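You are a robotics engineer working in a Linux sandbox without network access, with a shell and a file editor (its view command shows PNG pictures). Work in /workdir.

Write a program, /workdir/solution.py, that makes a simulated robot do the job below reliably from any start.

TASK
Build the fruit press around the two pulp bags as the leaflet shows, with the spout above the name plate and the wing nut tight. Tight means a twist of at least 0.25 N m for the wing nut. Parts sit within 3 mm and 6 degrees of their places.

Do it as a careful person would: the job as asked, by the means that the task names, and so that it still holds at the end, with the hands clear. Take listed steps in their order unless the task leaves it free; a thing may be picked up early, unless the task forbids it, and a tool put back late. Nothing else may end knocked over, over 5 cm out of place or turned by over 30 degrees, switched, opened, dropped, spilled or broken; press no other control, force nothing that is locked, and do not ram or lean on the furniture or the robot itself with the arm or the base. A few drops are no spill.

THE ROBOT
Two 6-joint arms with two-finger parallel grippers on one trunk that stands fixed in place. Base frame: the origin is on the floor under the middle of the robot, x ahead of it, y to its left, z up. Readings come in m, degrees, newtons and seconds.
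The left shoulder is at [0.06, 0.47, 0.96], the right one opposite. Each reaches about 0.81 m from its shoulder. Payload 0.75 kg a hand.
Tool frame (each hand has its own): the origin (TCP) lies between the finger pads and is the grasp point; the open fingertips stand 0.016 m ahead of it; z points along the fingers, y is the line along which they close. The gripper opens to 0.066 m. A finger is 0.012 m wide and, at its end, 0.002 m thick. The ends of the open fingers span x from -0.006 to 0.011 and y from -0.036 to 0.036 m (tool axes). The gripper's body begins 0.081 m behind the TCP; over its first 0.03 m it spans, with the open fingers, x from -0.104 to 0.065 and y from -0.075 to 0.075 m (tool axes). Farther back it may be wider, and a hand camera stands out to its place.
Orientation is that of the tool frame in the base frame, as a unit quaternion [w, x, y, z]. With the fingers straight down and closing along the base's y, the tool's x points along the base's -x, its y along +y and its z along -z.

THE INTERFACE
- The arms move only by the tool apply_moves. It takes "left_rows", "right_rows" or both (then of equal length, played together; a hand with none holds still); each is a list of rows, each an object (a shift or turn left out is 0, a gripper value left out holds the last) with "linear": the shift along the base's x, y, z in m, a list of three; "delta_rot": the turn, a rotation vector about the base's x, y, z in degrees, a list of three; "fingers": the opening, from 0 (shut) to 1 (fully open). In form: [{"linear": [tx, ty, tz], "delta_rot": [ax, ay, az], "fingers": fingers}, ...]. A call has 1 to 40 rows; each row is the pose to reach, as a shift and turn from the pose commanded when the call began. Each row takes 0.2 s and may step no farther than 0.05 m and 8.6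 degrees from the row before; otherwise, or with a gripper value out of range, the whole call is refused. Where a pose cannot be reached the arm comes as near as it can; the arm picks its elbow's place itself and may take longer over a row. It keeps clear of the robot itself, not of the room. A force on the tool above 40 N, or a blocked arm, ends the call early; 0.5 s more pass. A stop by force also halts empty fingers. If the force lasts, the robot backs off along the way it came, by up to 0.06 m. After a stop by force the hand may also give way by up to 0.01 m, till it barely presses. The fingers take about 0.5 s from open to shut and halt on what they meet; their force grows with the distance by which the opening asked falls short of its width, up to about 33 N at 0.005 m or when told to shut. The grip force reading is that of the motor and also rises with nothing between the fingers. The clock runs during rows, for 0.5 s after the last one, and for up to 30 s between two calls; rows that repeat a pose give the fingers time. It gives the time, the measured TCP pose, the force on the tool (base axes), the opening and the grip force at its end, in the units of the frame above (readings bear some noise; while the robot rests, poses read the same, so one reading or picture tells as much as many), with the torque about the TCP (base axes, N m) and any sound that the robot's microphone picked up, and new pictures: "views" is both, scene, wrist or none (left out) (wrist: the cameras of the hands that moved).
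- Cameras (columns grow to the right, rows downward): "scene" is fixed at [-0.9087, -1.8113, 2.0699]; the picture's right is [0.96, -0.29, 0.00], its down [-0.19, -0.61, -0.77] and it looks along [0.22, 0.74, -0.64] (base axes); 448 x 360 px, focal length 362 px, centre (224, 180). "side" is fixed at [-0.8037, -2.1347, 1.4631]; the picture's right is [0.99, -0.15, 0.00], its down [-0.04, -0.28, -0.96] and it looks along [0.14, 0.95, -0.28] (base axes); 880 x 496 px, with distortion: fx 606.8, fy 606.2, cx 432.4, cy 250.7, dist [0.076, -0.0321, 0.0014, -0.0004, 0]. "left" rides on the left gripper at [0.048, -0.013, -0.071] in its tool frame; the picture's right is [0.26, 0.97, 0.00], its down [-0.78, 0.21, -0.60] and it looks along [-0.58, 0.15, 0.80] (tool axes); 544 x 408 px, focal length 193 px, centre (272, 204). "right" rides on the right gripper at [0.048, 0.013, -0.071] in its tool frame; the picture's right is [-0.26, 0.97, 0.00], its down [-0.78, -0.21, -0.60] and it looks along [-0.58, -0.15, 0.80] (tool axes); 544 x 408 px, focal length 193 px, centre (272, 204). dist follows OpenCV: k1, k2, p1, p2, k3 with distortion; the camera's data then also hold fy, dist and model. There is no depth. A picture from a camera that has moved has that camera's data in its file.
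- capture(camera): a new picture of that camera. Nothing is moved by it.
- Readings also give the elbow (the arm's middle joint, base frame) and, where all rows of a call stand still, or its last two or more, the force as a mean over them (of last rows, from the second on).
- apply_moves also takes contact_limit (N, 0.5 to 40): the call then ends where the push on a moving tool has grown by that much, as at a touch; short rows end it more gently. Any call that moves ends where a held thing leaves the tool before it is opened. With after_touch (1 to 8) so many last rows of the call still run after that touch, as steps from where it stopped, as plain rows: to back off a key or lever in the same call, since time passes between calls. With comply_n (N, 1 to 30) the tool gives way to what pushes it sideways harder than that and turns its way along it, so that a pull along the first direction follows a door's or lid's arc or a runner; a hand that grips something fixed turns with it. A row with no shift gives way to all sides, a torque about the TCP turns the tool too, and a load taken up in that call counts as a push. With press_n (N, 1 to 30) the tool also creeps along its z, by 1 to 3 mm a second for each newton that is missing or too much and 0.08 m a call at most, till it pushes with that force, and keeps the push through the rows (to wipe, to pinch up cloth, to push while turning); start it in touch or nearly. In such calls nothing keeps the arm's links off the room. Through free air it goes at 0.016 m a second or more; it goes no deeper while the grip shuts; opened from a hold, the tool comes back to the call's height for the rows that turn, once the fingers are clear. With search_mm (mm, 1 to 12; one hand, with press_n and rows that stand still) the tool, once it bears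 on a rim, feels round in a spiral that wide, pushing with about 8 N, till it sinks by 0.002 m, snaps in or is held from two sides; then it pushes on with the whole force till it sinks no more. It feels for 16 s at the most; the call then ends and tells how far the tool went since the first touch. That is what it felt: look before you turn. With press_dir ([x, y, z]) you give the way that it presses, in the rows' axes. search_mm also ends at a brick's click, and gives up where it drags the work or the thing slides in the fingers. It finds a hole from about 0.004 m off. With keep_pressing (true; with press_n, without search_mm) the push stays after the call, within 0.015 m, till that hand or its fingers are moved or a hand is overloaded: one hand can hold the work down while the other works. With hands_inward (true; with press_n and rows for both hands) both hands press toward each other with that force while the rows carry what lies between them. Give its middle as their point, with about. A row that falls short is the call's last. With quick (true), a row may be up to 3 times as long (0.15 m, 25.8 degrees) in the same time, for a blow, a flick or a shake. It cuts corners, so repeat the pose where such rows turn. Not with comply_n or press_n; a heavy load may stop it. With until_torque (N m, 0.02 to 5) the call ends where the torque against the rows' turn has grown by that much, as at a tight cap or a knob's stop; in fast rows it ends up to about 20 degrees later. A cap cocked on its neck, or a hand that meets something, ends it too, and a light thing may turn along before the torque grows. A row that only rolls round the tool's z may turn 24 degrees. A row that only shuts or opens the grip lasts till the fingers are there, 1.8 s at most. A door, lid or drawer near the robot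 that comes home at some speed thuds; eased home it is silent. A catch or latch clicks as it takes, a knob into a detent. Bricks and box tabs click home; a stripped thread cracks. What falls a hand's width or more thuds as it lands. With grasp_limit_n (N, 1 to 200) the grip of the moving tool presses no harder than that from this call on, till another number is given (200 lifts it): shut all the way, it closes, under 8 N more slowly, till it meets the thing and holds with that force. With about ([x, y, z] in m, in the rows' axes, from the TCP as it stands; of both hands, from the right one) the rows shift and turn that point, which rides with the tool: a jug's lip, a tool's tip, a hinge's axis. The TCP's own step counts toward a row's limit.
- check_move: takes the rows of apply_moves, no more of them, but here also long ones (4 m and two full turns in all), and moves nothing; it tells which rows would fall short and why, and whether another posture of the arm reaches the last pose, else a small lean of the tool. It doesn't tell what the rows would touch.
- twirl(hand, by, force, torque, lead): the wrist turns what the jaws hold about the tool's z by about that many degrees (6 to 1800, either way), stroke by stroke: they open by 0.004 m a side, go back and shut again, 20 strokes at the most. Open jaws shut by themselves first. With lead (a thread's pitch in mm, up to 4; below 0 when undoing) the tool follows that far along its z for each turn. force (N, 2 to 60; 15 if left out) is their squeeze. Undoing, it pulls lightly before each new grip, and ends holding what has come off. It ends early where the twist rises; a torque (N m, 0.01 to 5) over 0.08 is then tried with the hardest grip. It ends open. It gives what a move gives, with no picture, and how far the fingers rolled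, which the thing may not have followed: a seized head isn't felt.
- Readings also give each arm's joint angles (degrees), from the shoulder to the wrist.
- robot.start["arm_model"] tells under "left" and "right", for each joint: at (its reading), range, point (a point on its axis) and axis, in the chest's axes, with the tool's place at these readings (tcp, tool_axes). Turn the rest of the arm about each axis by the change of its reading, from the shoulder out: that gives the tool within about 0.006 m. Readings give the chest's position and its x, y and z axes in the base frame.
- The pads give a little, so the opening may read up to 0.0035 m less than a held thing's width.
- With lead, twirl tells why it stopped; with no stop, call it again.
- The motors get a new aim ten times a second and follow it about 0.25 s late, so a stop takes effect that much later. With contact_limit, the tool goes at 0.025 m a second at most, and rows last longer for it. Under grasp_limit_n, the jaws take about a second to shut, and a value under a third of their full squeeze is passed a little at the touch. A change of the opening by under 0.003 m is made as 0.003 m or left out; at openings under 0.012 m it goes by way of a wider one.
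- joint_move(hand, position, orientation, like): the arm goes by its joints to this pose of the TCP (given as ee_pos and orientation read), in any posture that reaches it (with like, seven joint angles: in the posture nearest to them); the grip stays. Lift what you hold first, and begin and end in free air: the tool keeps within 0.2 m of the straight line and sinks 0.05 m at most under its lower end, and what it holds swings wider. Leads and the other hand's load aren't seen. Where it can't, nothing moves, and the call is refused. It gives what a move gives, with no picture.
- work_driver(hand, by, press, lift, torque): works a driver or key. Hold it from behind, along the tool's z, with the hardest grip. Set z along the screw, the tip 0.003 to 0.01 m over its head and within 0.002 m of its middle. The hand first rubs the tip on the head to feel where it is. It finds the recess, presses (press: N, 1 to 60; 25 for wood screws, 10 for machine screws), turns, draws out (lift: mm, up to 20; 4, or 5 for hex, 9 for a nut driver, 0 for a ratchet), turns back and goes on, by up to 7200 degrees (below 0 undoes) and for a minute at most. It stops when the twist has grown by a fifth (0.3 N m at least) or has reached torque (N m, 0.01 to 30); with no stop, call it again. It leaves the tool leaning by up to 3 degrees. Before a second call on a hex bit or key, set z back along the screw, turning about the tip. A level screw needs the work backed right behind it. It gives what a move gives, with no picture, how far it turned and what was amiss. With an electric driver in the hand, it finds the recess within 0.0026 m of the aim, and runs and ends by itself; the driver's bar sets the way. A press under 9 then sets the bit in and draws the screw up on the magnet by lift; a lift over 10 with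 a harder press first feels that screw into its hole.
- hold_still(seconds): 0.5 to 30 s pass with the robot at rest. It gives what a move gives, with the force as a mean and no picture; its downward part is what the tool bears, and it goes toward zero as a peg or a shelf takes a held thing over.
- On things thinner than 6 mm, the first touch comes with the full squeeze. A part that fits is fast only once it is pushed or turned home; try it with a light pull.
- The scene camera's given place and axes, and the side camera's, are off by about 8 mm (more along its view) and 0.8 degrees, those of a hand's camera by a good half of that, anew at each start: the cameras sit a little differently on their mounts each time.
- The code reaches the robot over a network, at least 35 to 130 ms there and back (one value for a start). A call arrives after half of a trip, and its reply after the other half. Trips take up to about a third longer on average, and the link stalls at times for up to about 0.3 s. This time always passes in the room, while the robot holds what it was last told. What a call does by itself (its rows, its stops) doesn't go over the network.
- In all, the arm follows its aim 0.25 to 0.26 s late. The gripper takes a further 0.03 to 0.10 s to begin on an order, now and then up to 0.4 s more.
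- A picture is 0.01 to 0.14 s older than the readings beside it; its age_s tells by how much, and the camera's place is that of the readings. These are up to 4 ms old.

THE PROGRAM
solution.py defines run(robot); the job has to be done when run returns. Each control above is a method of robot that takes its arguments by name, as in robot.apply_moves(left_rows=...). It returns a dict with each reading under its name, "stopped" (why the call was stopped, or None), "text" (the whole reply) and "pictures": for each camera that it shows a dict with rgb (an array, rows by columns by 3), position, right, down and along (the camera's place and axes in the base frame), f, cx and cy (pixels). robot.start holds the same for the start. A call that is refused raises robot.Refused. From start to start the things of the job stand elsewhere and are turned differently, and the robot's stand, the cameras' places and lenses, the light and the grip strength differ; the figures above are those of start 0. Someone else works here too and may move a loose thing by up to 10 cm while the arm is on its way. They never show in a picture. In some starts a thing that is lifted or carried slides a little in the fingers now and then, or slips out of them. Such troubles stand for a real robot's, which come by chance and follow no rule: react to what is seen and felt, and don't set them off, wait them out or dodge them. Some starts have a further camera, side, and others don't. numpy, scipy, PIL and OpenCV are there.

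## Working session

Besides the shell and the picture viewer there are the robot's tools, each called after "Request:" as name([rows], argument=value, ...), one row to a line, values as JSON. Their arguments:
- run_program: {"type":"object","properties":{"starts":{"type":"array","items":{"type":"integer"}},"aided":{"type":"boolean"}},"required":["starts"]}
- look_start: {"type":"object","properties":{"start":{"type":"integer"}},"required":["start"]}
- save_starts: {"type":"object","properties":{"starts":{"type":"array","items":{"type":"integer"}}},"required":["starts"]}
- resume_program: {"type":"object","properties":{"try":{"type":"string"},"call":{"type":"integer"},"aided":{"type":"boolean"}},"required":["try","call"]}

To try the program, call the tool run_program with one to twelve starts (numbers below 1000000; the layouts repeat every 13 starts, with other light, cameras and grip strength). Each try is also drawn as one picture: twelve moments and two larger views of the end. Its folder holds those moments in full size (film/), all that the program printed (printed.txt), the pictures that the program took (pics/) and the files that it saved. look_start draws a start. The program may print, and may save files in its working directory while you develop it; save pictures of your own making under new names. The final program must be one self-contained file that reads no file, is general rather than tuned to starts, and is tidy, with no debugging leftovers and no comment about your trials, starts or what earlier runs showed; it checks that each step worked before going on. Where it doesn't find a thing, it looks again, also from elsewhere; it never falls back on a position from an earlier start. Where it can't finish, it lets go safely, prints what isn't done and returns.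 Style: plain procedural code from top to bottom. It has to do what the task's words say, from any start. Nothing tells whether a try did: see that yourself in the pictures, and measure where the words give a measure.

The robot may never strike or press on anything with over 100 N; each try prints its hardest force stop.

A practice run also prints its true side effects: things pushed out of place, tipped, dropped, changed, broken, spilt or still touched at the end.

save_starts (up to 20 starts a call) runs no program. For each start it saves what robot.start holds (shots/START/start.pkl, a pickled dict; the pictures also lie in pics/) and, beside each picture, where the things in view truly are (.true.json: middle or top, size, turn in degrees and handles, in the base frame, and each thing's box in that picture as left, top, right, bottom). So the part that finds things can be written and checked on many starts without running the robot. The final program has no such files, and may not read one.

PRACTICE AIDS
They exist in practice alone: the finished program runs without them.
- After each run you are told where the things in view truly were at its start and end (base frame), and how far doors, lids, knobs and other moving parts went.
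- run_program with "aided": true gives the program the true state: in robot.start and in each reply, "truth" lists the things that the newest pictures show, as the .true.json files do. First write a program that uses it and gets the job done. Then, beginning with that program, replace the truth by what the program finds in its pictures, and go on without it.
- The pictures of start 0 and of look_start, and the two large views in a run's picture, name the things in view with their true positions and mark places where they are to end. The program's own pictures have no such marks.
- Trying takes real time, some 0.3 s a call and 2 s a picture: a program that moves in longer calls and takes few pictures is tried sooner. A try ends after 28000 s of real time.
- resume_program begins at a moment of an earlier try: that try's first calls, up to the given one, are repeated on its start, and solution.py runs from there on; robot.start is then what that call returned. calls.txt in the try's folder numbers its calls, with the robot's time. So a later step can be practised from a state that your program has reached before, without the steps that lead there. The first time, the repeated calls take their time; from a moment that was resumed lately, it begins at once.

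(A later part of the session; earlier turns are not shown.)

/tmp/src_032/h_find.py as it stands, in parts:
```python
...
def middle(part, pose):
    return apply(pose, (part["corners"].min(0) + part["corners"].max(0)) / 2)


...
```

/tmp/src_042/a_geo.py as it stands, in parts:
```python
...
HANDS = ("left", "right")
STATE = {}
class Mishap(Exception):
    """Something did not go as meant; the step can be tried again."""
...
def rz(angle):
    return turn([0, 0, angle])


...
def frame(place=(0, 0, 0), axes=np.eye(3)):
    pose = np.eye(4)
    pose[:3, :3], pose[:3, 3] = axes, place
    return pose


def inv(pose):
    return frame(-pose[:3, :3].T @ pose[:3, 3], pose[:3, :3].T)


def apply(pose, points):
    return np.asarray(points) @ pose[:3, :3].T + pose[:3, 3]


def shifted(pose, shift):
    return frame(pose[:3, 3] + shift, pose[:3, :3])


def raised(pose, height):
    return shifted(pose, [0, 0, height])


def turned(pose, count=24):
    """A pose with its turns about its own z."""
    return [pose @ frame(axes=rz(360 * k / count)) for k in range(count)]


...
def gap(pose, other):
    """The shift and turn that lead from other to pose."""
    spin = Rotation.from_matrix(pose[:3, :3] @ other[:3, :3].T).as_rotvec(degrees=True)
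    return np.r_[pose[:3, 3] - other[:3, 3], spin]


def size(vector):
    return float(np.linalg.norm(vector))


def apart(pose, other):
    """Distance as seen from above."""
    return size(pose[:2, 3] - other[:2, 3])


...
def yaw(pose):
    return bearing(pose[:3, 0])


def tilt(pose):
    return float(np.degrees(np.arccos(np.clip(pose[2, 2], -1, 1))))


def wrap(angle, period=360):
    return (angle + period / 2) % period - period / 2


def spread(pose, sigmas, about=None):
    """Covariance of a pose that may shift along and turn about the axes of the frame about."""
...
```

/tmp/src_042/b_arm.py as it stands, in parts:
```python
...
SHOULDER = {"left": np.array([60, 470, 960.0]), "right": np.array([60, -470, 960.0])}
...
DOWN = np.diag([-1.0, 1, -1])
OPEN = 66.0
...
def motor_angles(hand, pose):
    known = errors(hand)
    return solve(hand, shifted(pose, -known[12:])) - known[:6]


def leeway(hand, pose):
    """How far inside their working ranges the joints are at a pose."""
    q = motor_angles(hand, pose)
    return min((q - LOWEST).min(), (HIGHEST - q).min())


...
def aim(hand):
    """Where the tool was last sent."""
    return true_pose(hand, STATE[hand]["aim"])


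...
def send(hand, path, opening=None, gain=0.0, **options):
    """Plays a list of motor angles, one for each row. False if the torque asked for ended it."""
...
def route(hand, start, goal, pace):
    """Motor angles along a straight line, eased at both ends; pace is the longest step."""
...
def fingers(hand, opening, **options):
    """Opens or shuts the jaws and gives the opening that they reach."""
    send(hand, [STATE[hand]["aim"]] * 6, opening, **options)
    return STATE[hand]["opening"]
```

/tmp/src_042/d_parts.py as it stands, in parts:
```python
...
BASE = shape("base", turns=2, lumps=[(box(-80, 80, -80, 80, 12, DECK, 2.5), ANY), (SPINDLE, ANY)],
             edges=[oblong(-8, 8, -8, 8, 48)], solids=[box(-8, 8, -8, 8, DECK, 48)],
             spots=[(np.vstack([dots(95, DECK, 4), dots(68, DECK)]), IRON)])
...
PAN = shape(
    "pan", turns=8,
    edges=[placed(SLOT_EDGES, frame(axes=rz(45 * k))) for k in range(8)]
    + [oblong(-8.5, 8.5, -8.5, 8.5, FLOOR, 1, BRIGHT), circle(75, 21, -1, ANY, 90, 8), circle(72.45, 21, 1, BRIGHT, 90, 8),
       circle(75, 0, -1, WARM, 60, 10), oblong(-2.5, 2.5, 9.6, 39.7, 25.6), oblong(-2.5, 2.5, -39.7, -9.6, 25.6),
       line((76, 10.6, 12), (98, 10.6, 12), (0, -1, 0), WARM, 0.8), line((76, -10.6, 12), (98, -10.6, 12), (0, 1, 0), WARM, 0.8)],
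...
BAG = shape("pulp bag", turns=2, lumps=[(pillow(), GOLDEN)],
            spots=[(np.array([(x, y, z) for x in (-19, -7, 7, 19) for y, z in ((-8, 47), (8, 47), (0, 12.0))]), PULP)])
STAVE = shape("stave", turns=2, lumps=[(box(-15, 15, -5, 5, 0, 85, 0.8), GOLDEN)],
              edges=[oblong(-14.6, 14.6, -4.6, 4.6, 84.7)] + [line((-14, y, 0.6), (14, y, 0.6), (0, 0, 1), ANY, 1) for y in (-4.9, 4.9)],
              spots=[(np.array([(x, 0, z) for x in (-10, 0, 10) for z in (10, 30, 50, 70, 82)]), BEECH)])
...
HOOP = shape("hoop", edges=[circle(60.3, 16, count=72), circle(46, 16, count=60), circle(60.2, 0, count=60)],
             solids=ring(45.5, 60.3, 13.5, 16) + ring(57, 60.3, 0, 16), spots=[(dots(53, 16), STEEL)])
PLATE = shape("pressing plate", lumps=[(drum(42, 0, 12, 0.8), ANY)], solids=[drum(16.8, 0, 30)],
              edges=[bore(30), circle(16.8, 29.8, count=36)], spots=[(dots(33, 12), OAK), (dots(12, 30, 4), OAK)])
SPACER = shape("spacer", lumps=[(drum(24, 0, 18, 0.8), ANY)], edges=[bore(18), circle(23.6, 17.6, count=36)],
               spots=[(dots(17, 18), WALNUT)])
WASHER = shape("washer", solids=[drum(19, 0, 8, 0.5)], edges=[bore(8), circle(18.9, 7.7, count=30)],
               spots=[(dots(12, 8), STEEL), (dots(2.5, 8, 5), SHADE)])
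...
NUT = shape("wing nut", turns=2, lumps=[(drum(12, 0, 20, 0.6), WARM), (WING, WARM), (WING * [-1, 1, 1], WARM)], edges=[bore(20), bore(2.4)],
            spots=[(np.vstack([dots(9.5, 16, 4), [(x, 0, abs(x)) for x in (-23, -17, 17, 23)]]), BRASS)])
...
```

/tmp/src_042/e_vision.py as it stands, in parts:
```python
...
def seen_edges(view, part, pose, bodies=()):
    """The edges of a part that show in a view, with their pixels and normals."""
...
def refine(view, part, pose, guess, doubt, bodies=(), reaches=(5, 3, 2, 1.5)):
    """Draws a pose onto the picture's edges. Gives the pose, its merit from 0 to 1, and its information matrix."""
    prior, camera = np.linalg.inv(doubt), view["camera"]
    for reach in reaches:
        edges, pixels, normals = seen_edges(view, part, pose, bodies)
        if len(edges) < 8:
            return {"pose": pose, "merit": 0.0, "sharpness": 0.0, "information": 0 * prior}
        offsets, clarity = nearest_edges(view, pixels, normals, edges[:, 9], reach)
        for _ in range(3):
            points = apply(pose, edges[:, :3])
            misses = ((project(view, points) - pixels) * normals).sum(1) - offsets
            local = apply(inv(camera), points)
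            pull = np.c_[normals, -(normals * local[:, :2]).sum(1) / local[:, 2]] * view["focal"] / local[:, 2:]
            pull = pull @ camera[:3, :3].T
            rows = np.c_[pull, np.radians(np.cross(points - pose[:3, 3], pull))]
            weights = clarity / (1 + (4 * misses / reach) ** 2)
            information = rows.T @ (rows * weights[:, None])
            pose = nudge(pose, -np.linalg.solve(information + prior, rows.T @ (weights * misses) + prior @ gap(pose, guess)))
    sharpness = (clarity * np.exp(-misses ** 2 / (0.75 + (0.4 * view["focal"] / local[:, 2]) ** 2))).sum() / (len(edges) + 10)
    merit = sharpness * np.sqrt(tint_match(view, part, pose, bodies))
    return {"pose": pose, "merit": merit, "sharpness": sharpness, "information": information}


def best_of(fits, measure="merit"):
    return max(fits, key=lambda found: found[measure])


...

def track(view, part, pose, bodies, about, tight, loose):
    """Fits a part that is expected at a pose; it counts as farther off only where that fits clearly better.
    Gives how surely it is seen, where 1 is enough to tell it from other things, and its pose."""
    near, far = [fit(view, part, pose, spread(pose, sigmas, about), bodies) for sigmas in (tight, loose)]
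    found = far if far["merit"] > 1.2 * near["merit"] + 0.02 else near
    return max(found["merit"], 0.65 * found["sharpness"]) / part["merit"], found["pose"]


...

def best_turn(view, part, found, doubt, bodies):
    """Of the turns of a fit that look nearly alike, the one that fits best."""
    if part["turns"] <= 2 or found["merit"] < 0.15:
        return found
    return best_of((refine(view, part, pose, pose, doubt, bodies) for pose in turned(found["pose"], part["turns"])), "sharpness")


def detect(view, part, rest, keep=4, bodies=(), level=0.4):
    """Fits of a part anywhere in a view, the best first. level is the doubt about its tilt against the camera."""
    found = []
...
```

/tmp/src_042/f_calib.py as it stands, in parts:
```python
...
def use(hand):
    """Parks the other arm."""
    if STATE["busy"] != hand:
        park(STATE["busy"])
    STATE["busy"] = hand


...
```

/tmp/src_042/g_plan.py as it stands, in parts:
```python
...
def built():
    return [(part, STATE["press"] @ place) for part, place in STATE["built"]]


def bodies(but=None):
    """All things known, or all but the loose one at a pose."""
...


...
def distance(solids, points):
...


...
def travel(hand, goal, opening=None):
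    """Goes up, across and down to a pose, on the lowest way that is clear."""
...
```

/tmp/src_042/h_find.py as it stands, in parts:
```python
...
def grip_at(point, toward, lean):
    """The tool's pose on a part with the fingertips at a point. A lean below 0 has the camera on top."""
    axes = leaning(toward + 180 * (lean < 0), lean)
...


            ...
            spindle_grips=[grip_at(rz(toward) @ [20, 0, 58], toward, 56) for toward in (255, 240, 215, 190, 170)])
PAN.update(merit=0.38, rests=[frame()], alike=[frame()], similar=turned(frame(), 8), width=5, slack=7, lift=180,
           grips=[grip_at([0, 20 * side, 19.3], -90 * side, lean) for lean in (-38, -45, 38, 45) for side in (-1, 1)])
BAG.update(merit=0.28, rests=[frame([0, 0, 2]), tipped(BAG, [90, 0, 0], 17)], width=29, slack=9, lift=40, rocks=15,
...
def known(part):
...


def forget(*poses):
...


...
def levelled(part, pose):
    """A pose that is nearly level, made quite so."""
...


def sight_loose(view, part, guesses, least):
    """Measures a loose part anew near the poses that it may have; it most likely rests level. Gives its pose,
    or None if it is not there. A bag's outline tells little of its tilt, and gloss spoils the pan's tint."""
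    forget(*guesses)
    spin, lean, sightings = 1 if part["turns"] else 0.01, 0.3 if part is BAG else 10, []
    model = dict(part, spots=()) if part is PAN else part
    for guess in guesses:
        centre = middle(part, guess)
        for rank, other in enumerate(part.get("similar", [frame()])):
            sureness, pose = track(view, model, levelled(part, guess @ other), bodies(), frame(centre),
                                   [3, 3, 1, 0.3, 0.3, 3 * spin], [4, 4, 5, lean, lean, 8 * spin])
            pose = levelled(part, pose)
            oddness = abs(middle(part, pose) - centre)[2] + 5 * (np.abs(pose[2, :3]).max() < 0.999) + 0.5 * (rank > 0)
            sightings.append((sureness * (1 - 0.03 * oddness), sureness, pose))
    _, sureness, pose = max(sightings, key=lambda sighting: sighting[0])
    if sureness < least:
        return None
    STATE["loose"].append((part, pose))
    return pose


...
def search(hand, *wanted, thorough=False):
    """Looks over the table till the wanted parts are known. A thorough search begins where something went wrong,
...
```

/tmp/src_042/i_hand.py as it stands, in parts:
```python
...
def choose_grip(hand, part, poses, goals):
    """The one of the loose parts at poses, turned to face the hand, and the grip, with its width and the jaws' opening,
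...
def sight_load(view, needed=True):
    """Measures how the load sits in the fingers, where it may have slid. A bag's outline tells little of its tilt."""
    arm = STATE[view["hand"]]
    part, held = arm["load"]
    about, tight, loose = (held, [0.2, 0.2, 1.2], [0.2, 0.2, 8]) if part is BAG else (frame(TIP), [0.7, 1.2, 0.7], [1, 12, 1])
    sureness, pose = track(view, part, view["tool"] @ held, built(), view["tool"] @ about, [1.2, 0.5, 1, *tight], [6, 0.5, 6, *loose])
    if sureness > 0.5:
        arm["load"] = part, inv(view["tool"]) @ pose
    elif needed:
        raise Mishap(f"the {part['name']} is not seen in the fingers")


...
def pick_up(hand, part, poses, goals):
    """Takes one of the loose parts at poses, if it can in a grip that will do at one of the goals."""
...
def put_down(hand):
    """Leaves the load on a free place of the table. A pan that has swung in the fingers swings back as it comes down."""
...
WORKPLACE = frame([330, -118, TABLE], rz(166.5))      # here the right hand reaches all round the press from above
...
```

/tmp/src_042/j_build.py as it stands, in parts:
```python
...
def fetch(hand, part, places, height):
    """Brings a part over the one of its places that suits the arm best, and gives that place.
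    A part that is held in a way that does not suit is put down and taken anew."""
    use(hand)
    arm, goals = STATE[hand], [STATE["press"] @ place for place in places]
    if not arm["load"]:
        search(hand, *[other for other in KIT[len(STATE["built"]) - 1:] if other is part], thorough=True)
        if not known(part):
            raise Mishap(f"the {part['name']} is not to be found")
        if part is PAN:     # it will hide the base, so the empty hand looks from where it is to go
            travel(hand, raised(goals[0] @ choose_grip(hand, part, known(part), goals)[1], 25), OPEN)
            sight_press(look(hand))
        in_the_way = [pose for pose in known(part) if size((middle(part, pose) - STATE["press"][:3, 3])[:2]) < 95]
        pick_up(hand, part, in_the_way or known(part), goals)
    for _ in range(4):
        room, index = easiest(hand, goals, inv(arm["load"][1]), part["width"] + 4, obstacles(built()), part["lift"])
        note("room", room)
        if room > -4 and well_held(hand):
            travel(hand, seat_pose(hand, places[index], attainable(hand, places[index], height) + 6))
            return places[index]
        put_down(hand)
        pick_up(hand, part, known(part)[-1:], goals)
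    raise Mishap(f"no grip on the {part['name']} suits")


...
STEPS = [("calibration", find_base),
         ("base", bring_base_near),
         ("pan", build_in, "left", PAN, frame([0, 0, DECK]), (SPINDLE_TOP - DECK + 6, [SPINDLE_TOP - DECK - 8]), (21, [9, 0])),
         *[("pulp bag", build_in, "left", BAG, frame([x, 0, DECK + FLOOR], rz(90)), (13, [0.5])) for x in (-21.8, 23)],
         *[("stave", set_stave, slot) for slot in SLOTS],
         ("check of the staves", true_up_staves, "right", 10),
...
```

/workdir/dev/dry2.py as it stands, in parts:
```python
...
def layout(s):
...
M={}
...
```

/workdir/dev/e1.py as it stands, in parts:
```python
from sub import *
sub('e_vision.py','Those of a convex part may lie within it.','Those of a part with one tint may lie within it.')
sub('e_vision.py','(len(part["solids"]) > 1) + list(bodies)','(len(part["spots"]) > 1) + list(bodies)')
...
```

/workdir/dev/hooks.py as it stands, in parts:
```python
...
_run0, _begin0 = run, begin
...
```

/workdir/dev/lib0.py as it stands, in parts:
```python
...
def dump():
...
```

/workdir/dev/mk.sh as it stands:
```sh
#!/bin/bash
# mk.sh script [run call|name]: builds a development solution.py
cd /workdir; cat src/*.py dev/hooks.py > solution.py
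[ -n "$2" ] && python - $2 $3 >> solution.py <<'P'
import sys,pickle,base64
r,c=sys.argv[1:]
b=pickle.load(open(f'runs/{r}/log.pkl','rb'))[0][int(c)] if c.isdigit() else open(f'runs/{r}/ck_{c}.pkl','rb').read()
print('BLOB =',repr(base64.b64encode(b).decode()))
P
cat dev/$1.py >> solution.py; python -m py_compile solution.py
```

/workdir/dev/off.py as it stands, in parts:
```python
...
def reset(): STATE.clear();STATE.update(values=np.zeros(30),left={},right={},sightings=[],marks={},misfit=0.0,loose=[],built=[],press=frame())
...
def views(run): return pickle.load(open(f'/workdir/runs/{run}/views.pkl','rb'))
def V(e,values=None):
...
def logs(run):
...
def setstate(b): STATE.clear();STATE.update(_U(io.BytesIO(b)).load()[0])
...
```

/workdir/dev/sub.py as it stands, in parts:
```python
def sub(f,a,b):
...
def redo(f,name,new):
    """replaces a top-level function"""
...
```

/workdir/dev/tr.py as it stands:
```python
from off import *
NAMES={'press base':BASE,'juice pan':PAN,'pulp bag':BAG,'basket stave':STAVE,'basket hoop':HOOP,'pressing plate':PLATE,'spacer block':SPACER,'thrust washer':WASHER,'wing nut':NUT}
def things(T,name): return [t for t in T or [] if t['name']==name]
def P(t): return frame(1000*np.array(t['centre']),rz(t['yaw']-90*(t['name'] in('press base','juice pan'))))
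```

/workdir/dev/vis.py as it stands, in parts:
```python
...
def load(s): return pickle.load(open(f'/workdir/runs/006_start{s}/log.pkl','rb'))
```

View /workdir/pics/a.png

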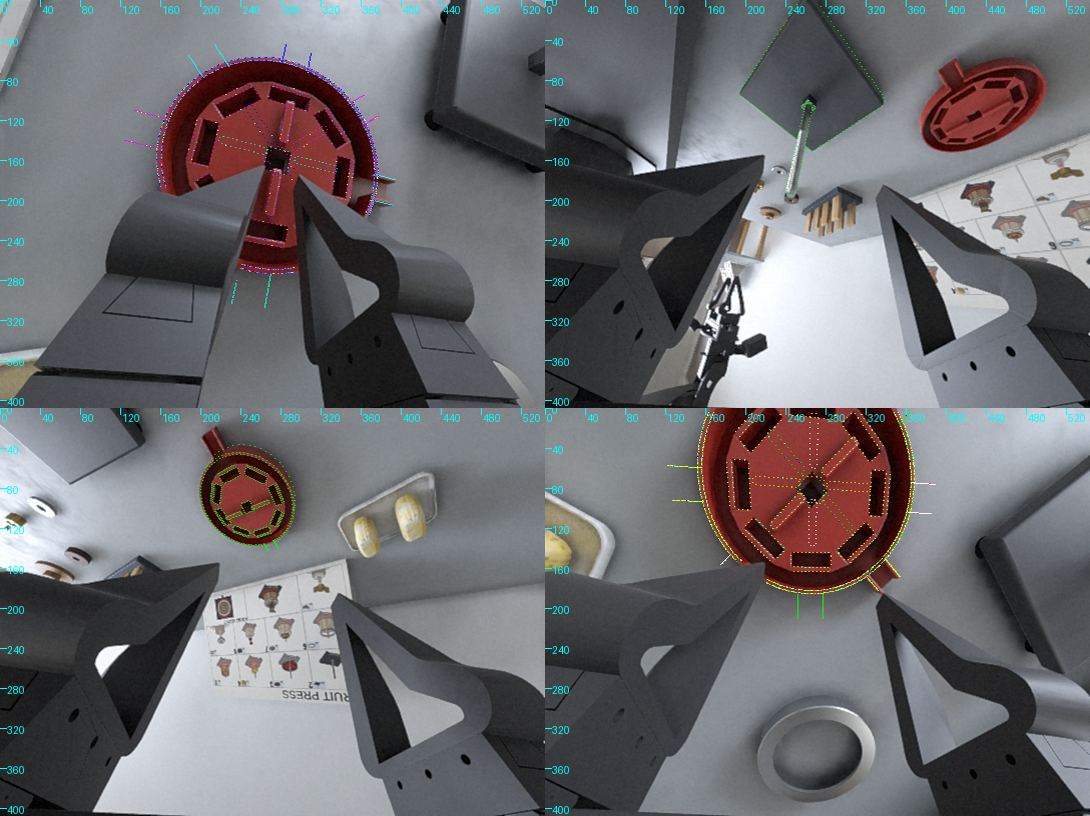

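```bash
cd /workdir/dev && cat > t16.py <<'E'
"""pan views of all kinds: matched and all edge points of the eight turns, the true one first"""
from tr import *
R=[]
for run in sys.argv[2:]:
  S,L=logs(run);ty=None
  for i,e in enumerate(views(run)[:75]):
    T=things(e['truth'],'juice pan')
    F=[x for x in e['fits'] if x[0]=='pan' and x[4]['merit']>.25]
    if not F or not T: continue
    b=max(F,key=lambda x:x[4]['merit']);v=V(e);setstate(S[e['call']-1]);p=b[4]['pose']
    p=p@frame(axes=rz(45*round(wrap(yaw(P(T[0]))-yaw(p))/45)));d=spread(p,[3,3,1,.3,.3,3]);o=[]
    B=[t for t in built() if t[0] is not PAN]
    for q in turned(p,8):
        f=refine(v,PAN,q,q,d,B);n=len(seen_edges(v,PAN,f['pose'],B)[0]);o.append((f['sharpness']*(n+10),n))
    R.append((run,i,b[5],np.array(o)))
pickle.dump(R,open(sys.argv[1],'wb'))
E
python t16.py /tmp/e1.pkl $(ls ../runs | grep -E '^03[68]') & python t16.py /tmp/e2.pkl $(ls ../runs | grep -E '^039|^042'); wait
python - <<'E'
import pickle,numpy as np
R=pickle.load(open('/tmp/e1.pkl','rb'))+pickle.load(open('/tmp/e2.pkl','rb'))
for lam in (0,.15,.3,.5):
  print(lam,end=': ')
  for k in sorted({r[2] for r in R}):
    m=sorted((lambda e:e[0]-e[1:].max())(r[3]@[1,-lam]) for r in R if r[2]==k)
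    print(k,len(m),np.round(m[:4]),round(np.median(m)),end=' | ')
  print()
E
```

```text
0: check_seat 46 [12. 15. 15. 17.] 28 | detect 787 [-259.  -70.  -36.  -35.] 25 | sight_load 325 [-8. -7. -7. -7.] 16 | sight_loose 57 [ 4.  7. 17. 18.] 30 | 
0.15: check_seat 46 [11. 14. 14. 16.] 27 | detect 787 [-259.  -71.  -35.  -35.] 25 | sight_load 325 [-13. -12. -12. -12.] 17 | sight_loose 57 [11. 13. 15. 16.] 30 | 
0.3: check_seat 46 [ 8. 10. 13. 13.] 25 | detect 787 [-259.  -77.  -35.  -35.] 25 | sight_load 325 [-18. -17. -16. -16.] 17 | sight_loose 57 [14. 15. 17. 19.] 30 | 
0.5: check_seat 46 [ 1.  3.  7. 10.] 19 | detect 787 [-259.  -86.  -35.  -35.] 28 | sight_load 325 [-25. -23. -23. -22.] 17 | sight_loose 57 [12. 13. 17. 18.] 31 | 
```

```bash
cd /workdir/dev && python - <<'E'
import pickle,numpy as np
R=pickle.load(open('/tmp/e1.pkl','rb'))+pickle.load(open('/tmp/e2.pkl','rb'))
ev=lambda r,l=.25:(lambda e:(round(e[0]-e[1:].max()),1+int(e[1:].argmax())))(r[3]@[1,-l])
sh=lambda r:(lambda e:e[0]-e[1:].max())(r[3][:,0]/(r[3][:,1]+10))
D=[r for r in R if r[2]=='detect']
print('detect wrong: evidence',sum(ev(r)[0]<=0 for r in D),'sharp',sum(sh(r)<=0 for r in D),'of',len(D))
print([(r[0][1:3]+r[0][-2:],r[1],*ev(r),int(r[3][0,1])) for r in D if ev(r)[0]<=3 and r[1]>=18])
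print(sorted(r[1] for r in D if ev(r)[0]<=0))
print([(r[0][1:3]+r[0][-2:],r[1],*ev(r)) for r in R if r[2]=='sight_load' and ev(r)[0]<=0][:12])
E
sed -n 48,158p ../src/f_calib.py
```

```text
detect wrong: evidence 52 sharp 103 of 787
[]
[0, 1, 2, 2, 2, 2, 2, 3, 9, 9, 9, 9, 9, 9, 9, 9, 9, 9, 9, 9, 9, 9, 9, 9, 9, 9, 9, 9, 9, 9, 9, 10, 10, 10, 13, 13, 13, 13, 13, 14, 14, 14, 14, 14, 14, 14, 14, 15, 15, 17, 17, 17]
[('3846', 40, -4, 3), ('3846', 41, -11, 3), ('3846', 42, -5, 3), ('3846', 43, -6, 3), ('3846', 44, -7, 3), ('3851', 36, -2, 2), ('3851', 37, -10, 2), ('3851', 38, -11, 3), ('3851', 39, -10, 3), ('3851', 40, -11, 2), ('3851', 41, -5, 2), ('3851', 42, -5, 2)]


def use(hand):
    """Parks the other arm."""
    if STATE["busy"] != hand:
        park(STATE["busy"])
    STATE["busy"] = hand


def mark_pose(index, values=None):
    x, y, angle = (STATE["values"] if values is None else values)[30 + 3 * index:33 + 3 * index]
    return frame([x, y, TABLE], rz(angle))


def adjust(values, sightings):
    """The calibration and the places of the landmarks that best explain the sightings."""
    def misfits(values):
        mounts = {hand: mount(hand, values) for hand in HANDS}
        rows = [values[:30] / ERROR_SIZES]
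        for hand, angles, index, pose, weight in sightings:
            from_tool = frame() if index is None else inv(true_pose(hand, angles, values)) @ mark_pose(index, values)
            rows.append(weight @ gap(inv(mounts[hand]) @ from_tool, pose))
        return np.concatenate(rows)
    return least_squares(misfits, values, loss="soft_l1", f_scale=2, ftol=1e-4, max_nfev=25)


def record(view, found, index, values, twist=0):
    """Adds a sighting of a landmark, or with no index of the fingers, to the calibration, unless it is at odds with it."""
    to_camera = np.kron(np.eye(2), view["camera"][:3, :3].T)
    depth = 0.01 * np.r_[found["pose"][:3, 3] - view["camera"][:3, 3], 0, 0, 0]
    doubt = np.linalg.inv(found["information"] + 1e-4 * np.eye(6)) + np.diag([0.2] * 3 + [0.02] * 3) + np.outer(depth, depth)
    weight = np.linalg.cholesky(np.linalg.inv(to_camera @ doubt @ to_camera.T)).T
    pose = inv(view["camera"]) @ found["pose"] @ frame(axes=rz(twist))
    sightings = STATE["sightings"] + [(view["hand"], view["angles"], index, pose, weight)]
    result = adjust(values, sightings)
    if result.cost > STATE["misfit"] + 18:
        return False
    STATE.update(sightings=sightings, values=result.x, misfit=result.cost)
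    return True


def record_landmark(view, part, found, period):
    """A landmark that is not where it was counts as a new one."""
    values, pose = STATE["values"], found["pose"]
    options = [((len(values) - 30) // 3, np.r_[values, pose[:2, 3], yaw(pose)])]
    if part["name"] in STATE["marks"]:
        options.insert(0, (STATE["marks"][part["name"]], values))
    for index, start in options:
        if record(view, found, index, start, period * round((yaw(mark_pose(index, start)) - yaw(pose)) / period)):
            STATE["marks"][part["name"]] = index
            return True
    return False


def sight_fingers(views):
    """Ties the camera to the fingertips, which stand out in the median of many views."""
    last = views[-1]
    picture = {"rgb": np.median([view["image"] for view in views], 0), "f": last["focal"],
               "cx": last["centre"][0] + 0.5, "cy": last["centre"][1] + 0.5}
    view = make_view(last["hand"], picture, last["angles"], last["opening"])
    view["blind"][1:-1, 1:-1] = False
    pieces = jaws(np.median([view["opening"] for view in views]))
    tips = shape("fingers", lumps=[(corners, ANY) for corners in pieces[:2]], solids=[c + [0, 0, 5] for c in pieces[2:]])
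    record(view, fit(view, tips, view["tool"], spread(view["tool"], [2, 2, 3, 0.3, 0.3, 0.3])), None, STATE["values"])


def sight_landmarks(view):
    """Uses the base and the pan in a view for the calibration. True if one of them served."""
    served = False
    for part, period in ((BASE, 90), (PAN, 45)):
        level = 1 if any(sighting[0] == view["hand"] for sighting in STATE["sightings"]) else 3.5
        for found in detect(view, part, frame([0, 0, TABLE]), 2, level=level)[:1]:
            if found["merit"] > 0.45 and in_sight(view, part, found["pose"]) > 0.6 and record_landmark(view, part, found, period):
                served = True
                orient(view)
    view["maps"].clear()
    return served


def in_sight(view, part, pose):
    """The share of a part that is in the picture and not behind the fingers."""
    points = np.vstack([spots for spots, _ in part["spots"]])
    return 1 - view["blind"][cells(view, project(view, apply(pose, points)))].mean()


def calibrate(hand):
    """Finds the errors of an arm's readings from views of the base and the pan. Gives these views."""
    use(hand)
    views = []
    for place in LOOKOUTS[hand]:
        view = view_from_above(hand, np.array(place))
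        if sight_landmarks(view):
            views.append(view)
            break
    if not views:
        raise Mishap("neither the base nor the pan is to be seen")
    for count, (lean, bank, roll) in enumerate(STANCES * 2):
        if count >= len(STANCES) and len(views) >= len(STANCES):
            break
        places = [mark_pose(index)[:3, 3] for index in STATE["marks"].values()]
        place = min(places, key=lambda p: size(p - SHOULDER[hand]))
        move(hand, vantage(hand, place + [0, 0, 30], 320, lean, bank, roll + 15 * (count // len(STANCES))))
        view = look(hand)
        if sight_landmarks(view):
            views.append(view)
    if len(views) < 6:
        raise Mishap(f"the {hand} arm could not be calibrated")
    sight_fingers(views)
    return views
```

```bash
cd /workdir/dev && cat > /tmp/p6.py <<'E'
import sys; sys.path.insert(0,'/workdir/dev')
from sub import *
sub('e_vision.py','''"""Draws a pose onto the picture's edges. Gives the pose, its merit from 0 to 1, and its information matrix."""''',
'''"""Draws a pose onto the picture's edges. Gives the pose with its information matrix, the share of edges that match
    (sharpness), that share weighed by the tints (merit), and the count of edges for it less those against it (evidence)."""''')
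sub('e_vision.py','"sharpness": 0.0, "information"','"sharpness": 0.0, "evidence": 0.0, "information"')
sub('e_vision.py','''    sharpness = (clarity * np.exp(-misses ** 2 / (0.75 + (0.4 * view["focal"] / local[:, 2]) ** 2))).sum() / (len(edges) + 10)
''','''    matches = clarity * np.exp(-misses ** 2 / (0.75 + (0.4 * view["focal"] / local[:, 2]) ** 2))
    sharpness = matches.sum() / (len(edges) + 10)
''')
sub('e_vision.py','"sharpness": sharpness, "information"','"sharpness": sharpness, "evidence": (matches - 0.25).sum(), "information"')
redo('e_vision.py','best_turn','')
sub('e_vision.py','def track(view','''def best_turn(view, part, found, doubt, bodies):
    """Of the turns of a fit that look nearly alike, the one with most evidence. In doubt the fit stays as it is."""
    if part["turns"] <= 2 or found["merit"] < 0.15:
        return found
    other = best_of((refine(view, part, pose, pose, doubt, bodies) for pose in turned(found["pose"], part["turns"])[1:]), "evidence")
    return other if other["evidence"] > found["evidence"] + 2 else found


def track(view''')
sub('e_vision.py','''    found = far if far["merit"] > 1.2 * near["merit"] + 0.02 else near
''','''    found = far if far["merit"] > 1.2 * near["merit"] + 0.02 else near
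    found = best_turn(view, part, found, spread(pose, tight, about), bodies)
''')
sub('i_hand.py','''    sureness, pose = track(view, part, view["tool"] @ held, built(), view["tool"] @ about, [1.2, 0.5, 1, *tight], [6, 0.5, 6, *loose])''',
'''    sureness, pose = track(view, dict(part, turns=1), view["tool"] @ held, built(), view["tool"] @ about,
                           [1.2, 0.5, 1, *tight], [6, 0.5, 6, *loose])''')
redo('h_find.py','sight_loose','''
def sight_loose(view, part, guesses, least):
    """Measures a loose part anew near the poses that it may have; it most likely rests level. Gives its pose,
    or None if it is not there. A bag's outline tells little of its tilt."""
    forget(*guesses)
    spin, lean, sightings = 1 if part["turns"] else 0.01, 0.3 if part is BAG else 10, []
    for guess in [guess @ other for guess in guesses for other in part.get("similar", [frame()])]:
        sureness, pose = track(view, part, levelled(part, guess), bodies(), frame(middle(part, guess)),
                               [3, 3, 1, 0.3, 0.3, 3 * spin], [4, 4, 5, lean, lean, 8 * spin])
        pose = levelled(part, pose)
        oddness = abs(middle(part, pose) - middle(part, guess))[2] + 5 * (np.abs(pose[2, :3]).max() < 0.999)
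        sightings.append((sureness * (1 - 0.03 * oddness), sureness, pose))
    _, sureness, pose = max(sightings, key=lambda sighting: sighting[0])
    if sureness < least:
        return None
    STATE["loose"].append((part, pose))
    return pose
''')
sub('h_find.py',' similar=turned(frame(), 8),','')
sub('j_build.py','''            travel(hand, raised(goals[0] @ choose_grip(hand, part, known(part), goals)[1], 25), OPEN)
''','''            stances = [raised(goals[0] @ grip, 25) for grip in [choose_grip(hand, part, known(part), goals)[1], *part["grips"]]]
            travel(hand, max(stances, key=lambda pose: min(leeway(hand, pose), 0)), OPEN)
''')
E
python /tmp/p6.py; cat > t17.py <<'E'
"""pan hover and seat views from a guess turned by k*45 degrees: the turn that comes out"""
from tr import *
o=[]
for run in sys.argv[1:]:
  S,L=logs(run)
  for i,e in enumerate(views(run)[:75]):
    T=things(e['truth'],'juice pan');F=[x for x in e['fits'] if x[0]=='pan' and x[4]['merit']>.25 and x[5] in('sight_loose','check_seat')]
    if not F or not T: continue
    b=max(F,key=lambda x:x[4]['merit']);v=V(e);p=b[1];p=p@frame(axes=rz(45*round(wrap(yaw(P(T[0]))-yaw(p))/45)));s=''
    for k in (0,4,2):
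        setstate(S[e['call']-1]);forget(*known(PAN));q=sight_loose(v,PAN,[p@frame(axes=rz(45*k))],.8)
        s+='-' if q is None else str(round(wrap(yaw(q)-yaw(p))/45)%8)
    o.append(s if s=='000' else f'{run}:{i}:{s}')
print(len(o),[x for x in o if x!='000'])
E
python t17.py $(ls ../runs | grep -E '^038') & python t17.py $(ls ../runs | grep -E '^042'); wait; python r16.py 042_start80 042_start87 042_start90 | sed 's/ r[01].[0-9]*//g'; python r17.py 042_start80 spacer 820 900 | cut -c1-600
```

```text
26 []
31 []
80 f162 -2.5,-0.1,-1 T -2.9,-1.3,-1 | c166 -2.8,-0.7,1 T -2.9,-1.3,-1 | f162 0.1,1.3,-1 T -0.3,0.6,-1 | f169 0.8,-0.2,-1 T 0.4,-1.2,-1
87 f104 0.0,2.2,2 T 1.4,2.8,0 | c166 0.5,3.9,0 T 1.4,2.8,0 | f161 0.6,1.0,1 T 0.9,0.6,1 | f118 -0.5,0.3,-0 T -1.4,0.6,-1
90 f89 0.1,-0.2,1 T 1.2,-0.7,-1 | c166 0.4,1.4,-1 T 1.2,-0.7,-1 | f119 -1.1,2.7,1 T -0.7,2.2,1 | c166 -1.0,4.0,-1 T -0.7,2.2,1 | f161 2.1,1.7,-0 T 3.0,0.2,1 | c166 2.6,1.5,-2 T 3.0,0.2,1 | f168 0.3,-0.2,-1 T 1.3,-1.4,0
STEP 17 spacer 2298.60@832 | v159 pick_ 0.82 464,-336,10 t1 r1 y15 | v160 pick_* 0.79 461,-337,51 t1 r-1 y15 | v161 line_* 0.75 326,-132,216 t0 r-0 y58 | STEP 18 spacer 2385.20; MISHAP there is no room to grip the spacer@862 | v165 close 0.80 380,-297,10 t5 r4 y-0 | v166 pick_ 0.83 380,-298,10 t1 r1 y45 | v167 pick_* 0.84 380,-298,51 t1 r-1 y45 | v168 line_* 0.77 327,-131,216 t0 r-0 y58
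```

```bash
cd /workdir/dev && cat > r22.py <<'E'
"""things that moved while not held"""
from tr import *
import os
for run in sorted(os.listdir('/workdir/runs')):
  if run[:3] not in('036','038','039','042'): continue
  S,L=logs(run)
  for l in open(f'/workdir/runs/{run}/notes.txt'):
    if 'is not where it was' not in l: continue
    n=int(l[1:].split()[0]);nm=l.split('MISHAP the ')[1].split(' is not')[0]
    full=[k for k,p in NAMES.items() if p['name']==nm]
    if not full: print(run,nm);continue
    A=[P(t) for k in range(1,max(2,n-8)) for t in things(L[k].get('truth'),full[0])];B=[P(t) for k in range(n,n+12) if k in L for t in things(L[k].get('truth'),full[0])]
    if not A or not B: print(run,nm,'?');continue
    b=max(B,key=lambda b:min(apart(a,b) for a in A));a=min(A,key=lambda a:apart(a,b))
    print(run[1:3],run[-2:],nm,a[:2,3],gap(b,a)[[0,1,5]].round())
E
python r22.py | sed 's/  */ /g' | tr '\n' ';'; sed -n 1,75p dry2.py | cut -c1-190
```

```text
036_start44 press;036_start44 press;36 46 hoop [480. 322.] [0. 0. 0.];36 46 hoop [480. 322.] [0. 0. 0.];36 46 hoop [480. 322.] [0. 0. 0.];36 46 hoop [480. 322.] [0. 0. 0.];36 46 hoop [480. 322.] [0. 0. 0.];36 46 hoop [480. 322.] [0. 0. 0.];36 47 pulp bag [639. 291.] [0. 0. 0.];36 47 pulp bag [639. 291.] [0. 0. 0.];36 47 pulp bag [639. 291.] [0. 0. 0.];36 47 pulp bag [639. 291.] [0. 0. 0.];36 47 pulp bag [639. 291.] [0. 0. 0.];036_start48 washer ?;36 49 pan [528. 125.] [-78. 2. -1.];36 51 pulp bag [276. 100.] [-15. 39. -54.];036_start52 press;38 46 pan [478. 117.] [0. 0. 0.];38 46 pan [478. 117.] [0. 0. 0.];38 47 spacer [ 455. -228.] [63. -6. 3.];38 51 pan [475. 121.] [0. 0. 0.];38 51 pan [475. 121.] [0. 0. 0.];38 60 pan [528. 125.] [-83. 30. 1.];38 62 pressing plate [ 660. -490.] [94. 28. 2.];38 64 pan [475. 121.]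 [0. 0. 0.];38 64 pan [475. 121.] [0. 0. 0.];39 66 pan [482. 125.] [-54. 35. -1.];42 78 pan [541. 205.] [89. 14. -1.];42 79 spacer [ 369. -181.] [ 13. -73. 5.];42 80 pan [503. 26.] [-58. 18. 0.];042_start84 washer ?;42 85 hoop [480. 322.] [-73. 20. -2.];"""dry.py layouts...: plans the whole job without the simulator"""
from off import *
import off,json,traceback
N={'press base':BASE,'juice pan':PAN,'pulp bag':BAG,'basket stave':STAVE,'basket hoop':HOOP,'pressing plate':PLATE,'spacer block':SPACER,'thrust washer':WASHER,'wing nut':NUT}
def layout(s):
    seen={}
    for f in glob.glob(f'/workdir/shots/{s}/pics/*.true.json'):
        d=json.load(open(f));d=d if isinstance(d,list) else next(v for v in d.values() if isinstance(v,list))
        for t in d:
            if t['name'] in N: seen[(t['name'],tuple(t['centre']))]=t
    out=[]
    for t in seen.values():
        p=N[t['name']];X=frame([*(1000*np.array(t['centre'][:2])),1000*t['foot_top_z'][0]],rz(t['yaw']-90*(p is BASE or p is PAN)))
        out.append((p,X@frame([-11.5,0,0]) if p is PAN else X))
    st=[X for p,X in out if p is STAVE];out.append((RACK,frame([*np.mean([X[:2,3] for X in st],0),TABLE],st[0][:3,:3])))
    for p,xy in ((WASHER,(400,-400)),(NUT,(440,-470))):
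        if not any(q is p for q,_ in out): out.append((p,frame([*xy,TABLE],rz(20))))
    return out
M={}
def fsend(hand,path,opening=None,gain=0,**o):
    arm=STATE[hand];f=sys._getframe(1);who=[]
    while f: who.append(f.f_code.co_name);f=f.f_back
    Q=np.array(path);M['rows']=M.get('rows',0)+len(path)+2.5
    M['lim']=min(M.get('lim',99),(Q-[-175,-104,2,-175,-105,-175]).min(),([175,70,178,175,126,175]-Q).min())
    M['sing']=min(M.get('sing',99),Q[:,4].min())
    P=[links(hand,q)[0] for q in path]
    M['step']=max([M.get('step',0)]+[size(gap(a,b)[3:]) for a,b in zip(P,P[1:])])
    if opening is not None: arm["opening"]=max(opening,M.get("w",12)-1.5)
    if 'travel' in who or 'park' in who or 'view_from_above' in who:
        pts=obstacles(bodies());M['clear']=min([M.get('clear',99)]+[clearance(p,arm['opening'],pts) for p in P[::2]])
    if M.get('clear',99)<M.get('c0',4): M['c0']=M['clear'];print('(',who[1:4],M['clear'].round(1),min(bodies(),key=lambda b:min(clearance(p,arm['opening'],obstacles([b])) for p in P))[0]['na
    if who[1]=='haul': path[-1]=path[-1].copy();path[-1][0]=arm['angles'][0]+(path[-1][0]-arm['angles'][0])/4
    arm['aim']=arm['angles']=path[-1];STATE['reply']={'stopped':None,'time':0};return True
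_c=off.close_on
def fclose(hand,part,w): M["w"]=w;_c(hand,part,w)
off.close_on=fclose;off.send=fsend;off.look=lambda h:{"hand":h,"tool":tool_pose(h),"camera":tool_pose(h)@mount(h)}
off.fit=off.refine=lambda v,p,g,*a,**k:{'pose':g.copy(),'merit':.8,'sharpness':.8}
def fnote(*a):
    if a[0]=='room':
        if 'room' in M: print('regrip',end=' ')
        M['room']=a[1]
    if a[0]=='GRIP': print(f'{a[1]}x{a[2]-1}',end=' ')
    if a[0]=='MISHAP':
        fr=[f for f,_ in traceback.walk_tb(sys.exc_info()[2])];l=fr[-1].f_locals
        print('!!',a[1],[f.f_code.co_name for f in fr[-4:-1]],*([motor_angles(l['hand'],g).astype(int) for g in l['goals']] if 'goals' in l and 'start' in l else []),end=' ')
off.note=fnote;off.back_off=lambda r:None;off.TRIES=1

kind=sys.argv[1];rng=np.random.default_rng(1);res=[]
_cg=off.choose_grip
def cg(hand,part,*a):
    r=_cg(hand,part,*a);G=part['grips']+[g for g,_ in part['makeshifts']];M['seq']=M.get('seq',[])+[next(i for i,g in enumerate(G) if g is r[1])];return r
off.choose_grip=cg;off.note=lambda *a:None;off.search=lambda *a,**k:None
for k in range(int(sys.argv[2])):
    reset();L=layout(k%13);part=BAG if kind=='bag' else NUT if kind[:3]=='nut' else STAVE;h='left' if part is BAG else 'right'
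    mine=[X for p,X in L if p is part];X0=mine[rng.integers(len(mine))]
    STATE.update(loose=[t for t in L if t[0] not in(BASE,PAN) and t[1] is not X0 and apart(t[1],WORKPLACE)>130 and not(t[0] is STAVE and rng.random()<.6)] if 0 else [t for t in L if t[0] is 
    while 1:
        rest=part['rests'][3 if kind=='edge' else int(kind[3]) if part is NUT else 1];c=X0[:2,3]+rng.normal(size=2)*(25 if part is BAG else 70)+[-30*(part is STAVE),0]
        X=frame([*c,TABLE],rz(rng.uniform(0,360)))@rest
        if min(distance(p['solids'],apply(inv(Y)@X,part['cloud'])) for p,Y in bodies())>1: break
    STATE['loose'].append((part,X))
    for g in HANDS: q=motor_angles(g,frame([380,SHOULDER[g][1],1030],DOWN));STATE[g].update(load=None,troubles=[],aim=q,angles=q,opening=66)
    M.clear();M['c0']=-9;d=f"d{size(c-SHOULDER[h][:2]):.0f} a{abs(wrap(bearing(X[:3,2])-heading(h,c),180)):.0f}"
    try:
        fetch(h,part,[SLOTS[k%8]] if part is STAVE else [frame([0,0,188])@o for o in NUT['alike']] if part is NUT else [frame([22.5*(-1)**k,0,48],rz(90))@o for o in BAG['alike']],16);res.app
    except Mishap as m: res.append(f"[{d} {M.get('seq','')} {str(m)[:16]}]")
print(kind,' '.join(res))
```

```bash
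cd /workdir/dev && python - <<'E'
s=open('dry2.py').read();head=s[:s.index("kind=sys.argv[1]")]
open('dry3.py','w').write(head+'''
# parts moved by 60 to 100 mm
import collections
rng=np.random.default_rng(2);off.note=lambda *a:None;off.search=lambda *a,**k:None;off.sight_press=lambda v:None
off.best_turn=lambda v,p,f,*a:f
_pd=off.put_down
def pd(*a): M['pd']=M.get('pd',0)+1;return _pd(*a)
off.put_down=pd
for name in sys.argv[2:]:
  part=globals()[name];h='left' if name in('PAN','HOOP') else 'right';res=[];ok=collections.Counter()
  level,height={'PAN':(32,176),'HOOP':(107.5,42),'PLATE':(102,105),'SPACER':(132,75),'WASHER':(168,39),'NUT':(188,19)}[name]
  order=[PAN,BAG,STAVE,HOOP,PLATE,SPACER,WASHER,NUT];rank=lambda p:next((i for i,q in enumerate(order) if q is p),9)
  for k in range(int(sys.argv[1])):
    reset();L=layout(k%13);X0=[X for p,X in L if p is part][0]
    STATE.update(loose=[t for t in L if t[0] is not BASE and t[1] is not X0 and rank(t[0])>=rank(part) and apart(t[1],WORKPLACE)>130],built=[(BASE,frame())],press=WORKPLACE,busy=h,brought=False)
    while 1:
        X=shifted(X0,rz(rng.uniform(0,360))[:,0]*rng.uniform(55,100))
        if min(distance(p['solids'],apply(inv(Y)@X,part['cloud']))-35*(p is BAG) for p,Y in bodies())>4: break
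    STATE['loose'].append((part,X));c=X[:2,3].copy()
    for g in HANDS: q=motor_angles(g,frame([380,SHOULDER[g][1],1030],DOWN));STATE[g].update(load=None,troubles=[],aim=q,angles=q,opening=66)
    M.clear();M['c0']=-99
    try: fetch(h,part,[frame([0,0,level])@o for o in part['alike']],height);ok[M.get('pd',0)]+=1
    except Mishap as m: res.append(f"L{k%13} {c[0]:.0f},{c[1]:.0f} d{size(c-SHOULDER[h][:2]):.0f} {str(m)[9:16]}")
  print(name,dict(ok),' | '.join(res))
''')
E
(python dry3.py 104 PAN HOOP > /tmp/a 2>&1 &  python dry3.py 78 PLATE SPACER NUT > /tmp/b 2>&1; wait); tail -5 /tmp/a /tmp/b | cut -c1-900
```

```text
tail: option used in invalid context -- 5
```

```bash
cat /tmp/a /tmp/b | tail -12 | cut -c1-900
```

```text
PAN {0: 88} L5 626,54 d702 no room | L11 601,-48 d749 no room | L5 631,56 d705 no room | L11 553,-72 d733 no room | L7 571,60 d656 no room | L11 630,-45 d768 no room | L3 553,-57 d722 no room | L5 638,98 d687 no room | L7 548,59 d638 no room | L10 611,78 d676 no room | L3 569,-27 d711 no room | L7 548,94 d616 no room | L11 601,50 d685 no room | L10 616,64 d689 no room | L11 621,18 d721 no room | L6 599,61 d676 no room
HOOP {0: 104} 
PLATE {0: 78} 
SPACER {0: 78} 
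NUT {0: 78} 
```

```bash
cd /workdir/dev && python - <<'E'
import sys; sys.path.insert(0,'/workdir/dev')
from sub import *
sub('h_find.py','''for lean in (-38, -45, 38, 45) for side in (-1, 1)])''','''for lean in (-38, -45, 38, 45, 22) for side in (-1, 1)],
           makeshifts=[(grip_at(rz(angle) @ [75, 0, 11], angle + toward, 42), 4) for angle in (45, 90, 135, 225, 270, 315) for toward in (-90, 90)])''')
E
sed -i 's/default_rng(2)/default_rng(int(__import__("os").environ.get("SEED",2)))/' dry3.py
(python dry3.py 104 PAN > /tmp/a 2>&1 & SEED=5 python dry3.py 104 PAN > /tmp/b 2>&1; wait); cat /tmp/a /tmp/b | tail -12 | cut -c1-900; cat s10.py
```

```text
PAN {0: 85, 1: 17} L11 601,-48 d749 no room | L11 630,-45 d768 no room
PAN {0: 88, 1: 14} L11 610,-63 d766 no room | L11 629,-53 d772 no room
_move0, _DONE = move, set()
def move(hand, *goals, **k):
    who, step = _sys._getframe(1).f_code.co_name, STATE["step"]
    seed = int(abs(STATE["values"][30]) * 1000) if len(STATE["values"]) > 30 else 0
    if STATE[hand]["load"] and step not in _DONE:
        rng = np.random.default_rng(seed + step)
        if who == "pick_up" and step in (3 + seed % 2, 5, 7, 10, 12):
            _DONE.add(step)
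            _move0(hand, nudge(aim(hand), np.r_[rng.normal(size=2) * 2, rng.uniform(25, 42), rng.normal(size=3) * (4 if step > 4 else 0)]), pace=6)
            if step < 5: _move0(hand, within_reach(hand, aim(hand) @ frame(axes=rz(rng.choice([-35, 35])))), pace=6)
        elif who == "travel" and step == 9 and len(goals) == 2:
            _DONE.add(step)
            _move0(hand, shifted(aim(hand), rng.uniform(0.3, 0.7) * gap(goals[0], aim(hand))[:3]), pace=20)
        else:
            return _move0(hand, *goals, **k)
        fingers(hand, 38)
        raise Mishap("practice drop")
    return _move0(hand, *goals, **k)
def main(robot):
    del STEPS[13:]
    _run0(robot)
```

```bash
cd /workdir && cat > dev/s12.py <<'E'
_move0, _DONE = move, set()
def move(hand, *goals, **k):
    f = _sys._getframe(1)
    seed = int(abs(STATE["values"][30]) * 1000) if len(STATE["values"]) > 30 else 0
    load = STATE[hand]["load"]
    if load and STATE["step"] >= 2 and load[0]["name"] not in _DONE and f.f_code.co_name == "travel" and f.f_back.f_code.co_name == "fetch" and apart(goals[0], aim(hand)) > 60:
        _DONE.add(load[0]["name"])
        rng = np.random.default_rng(seed + len(_DONE))
        path = route(hand, aim(hand), goals[0], 20)
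        send(hand, path[:max(1, int(len(path) * rng.uniform(0.1, 0.7)))])
        fingers(hand, min(66, STATE[hand]["width"] + 12))
        raise Mishap("practice drop")
    return _move0(hand, *goals, **k)
def _aside(hand, part, level, height):
    fetch(hand, part, [frame([0, 0, level]) @ o for o in part["alike"]], height)
    put_down(hand)
def _rim():
    use("left")
    if not STATE["left"]["load"]:
        search("left", PAN, thorough=True)
        keep, PAN["grips"] = PAN["grips"], []
        try:
            pick_up("left", PAN, known(PAN), [frame()])
        finally:
            PAN["grips"] = keep
    put_down("left")
def main(robot):
    STEPS[2:] = [("rim", _rim), STEPS[2], ("hoop", _aside, "left", HOOP, 107.5, 42), ("plate", _aside, "right", PLATE, 102, 105),
                 ("spacer", _aside, "right", SPACER, 132, 75), ("washer", _aside, "right", WASHER, 168, 39)]
    _run0(robot)
E
bash dev/mk.sh s12
```

```text
(no output)
```

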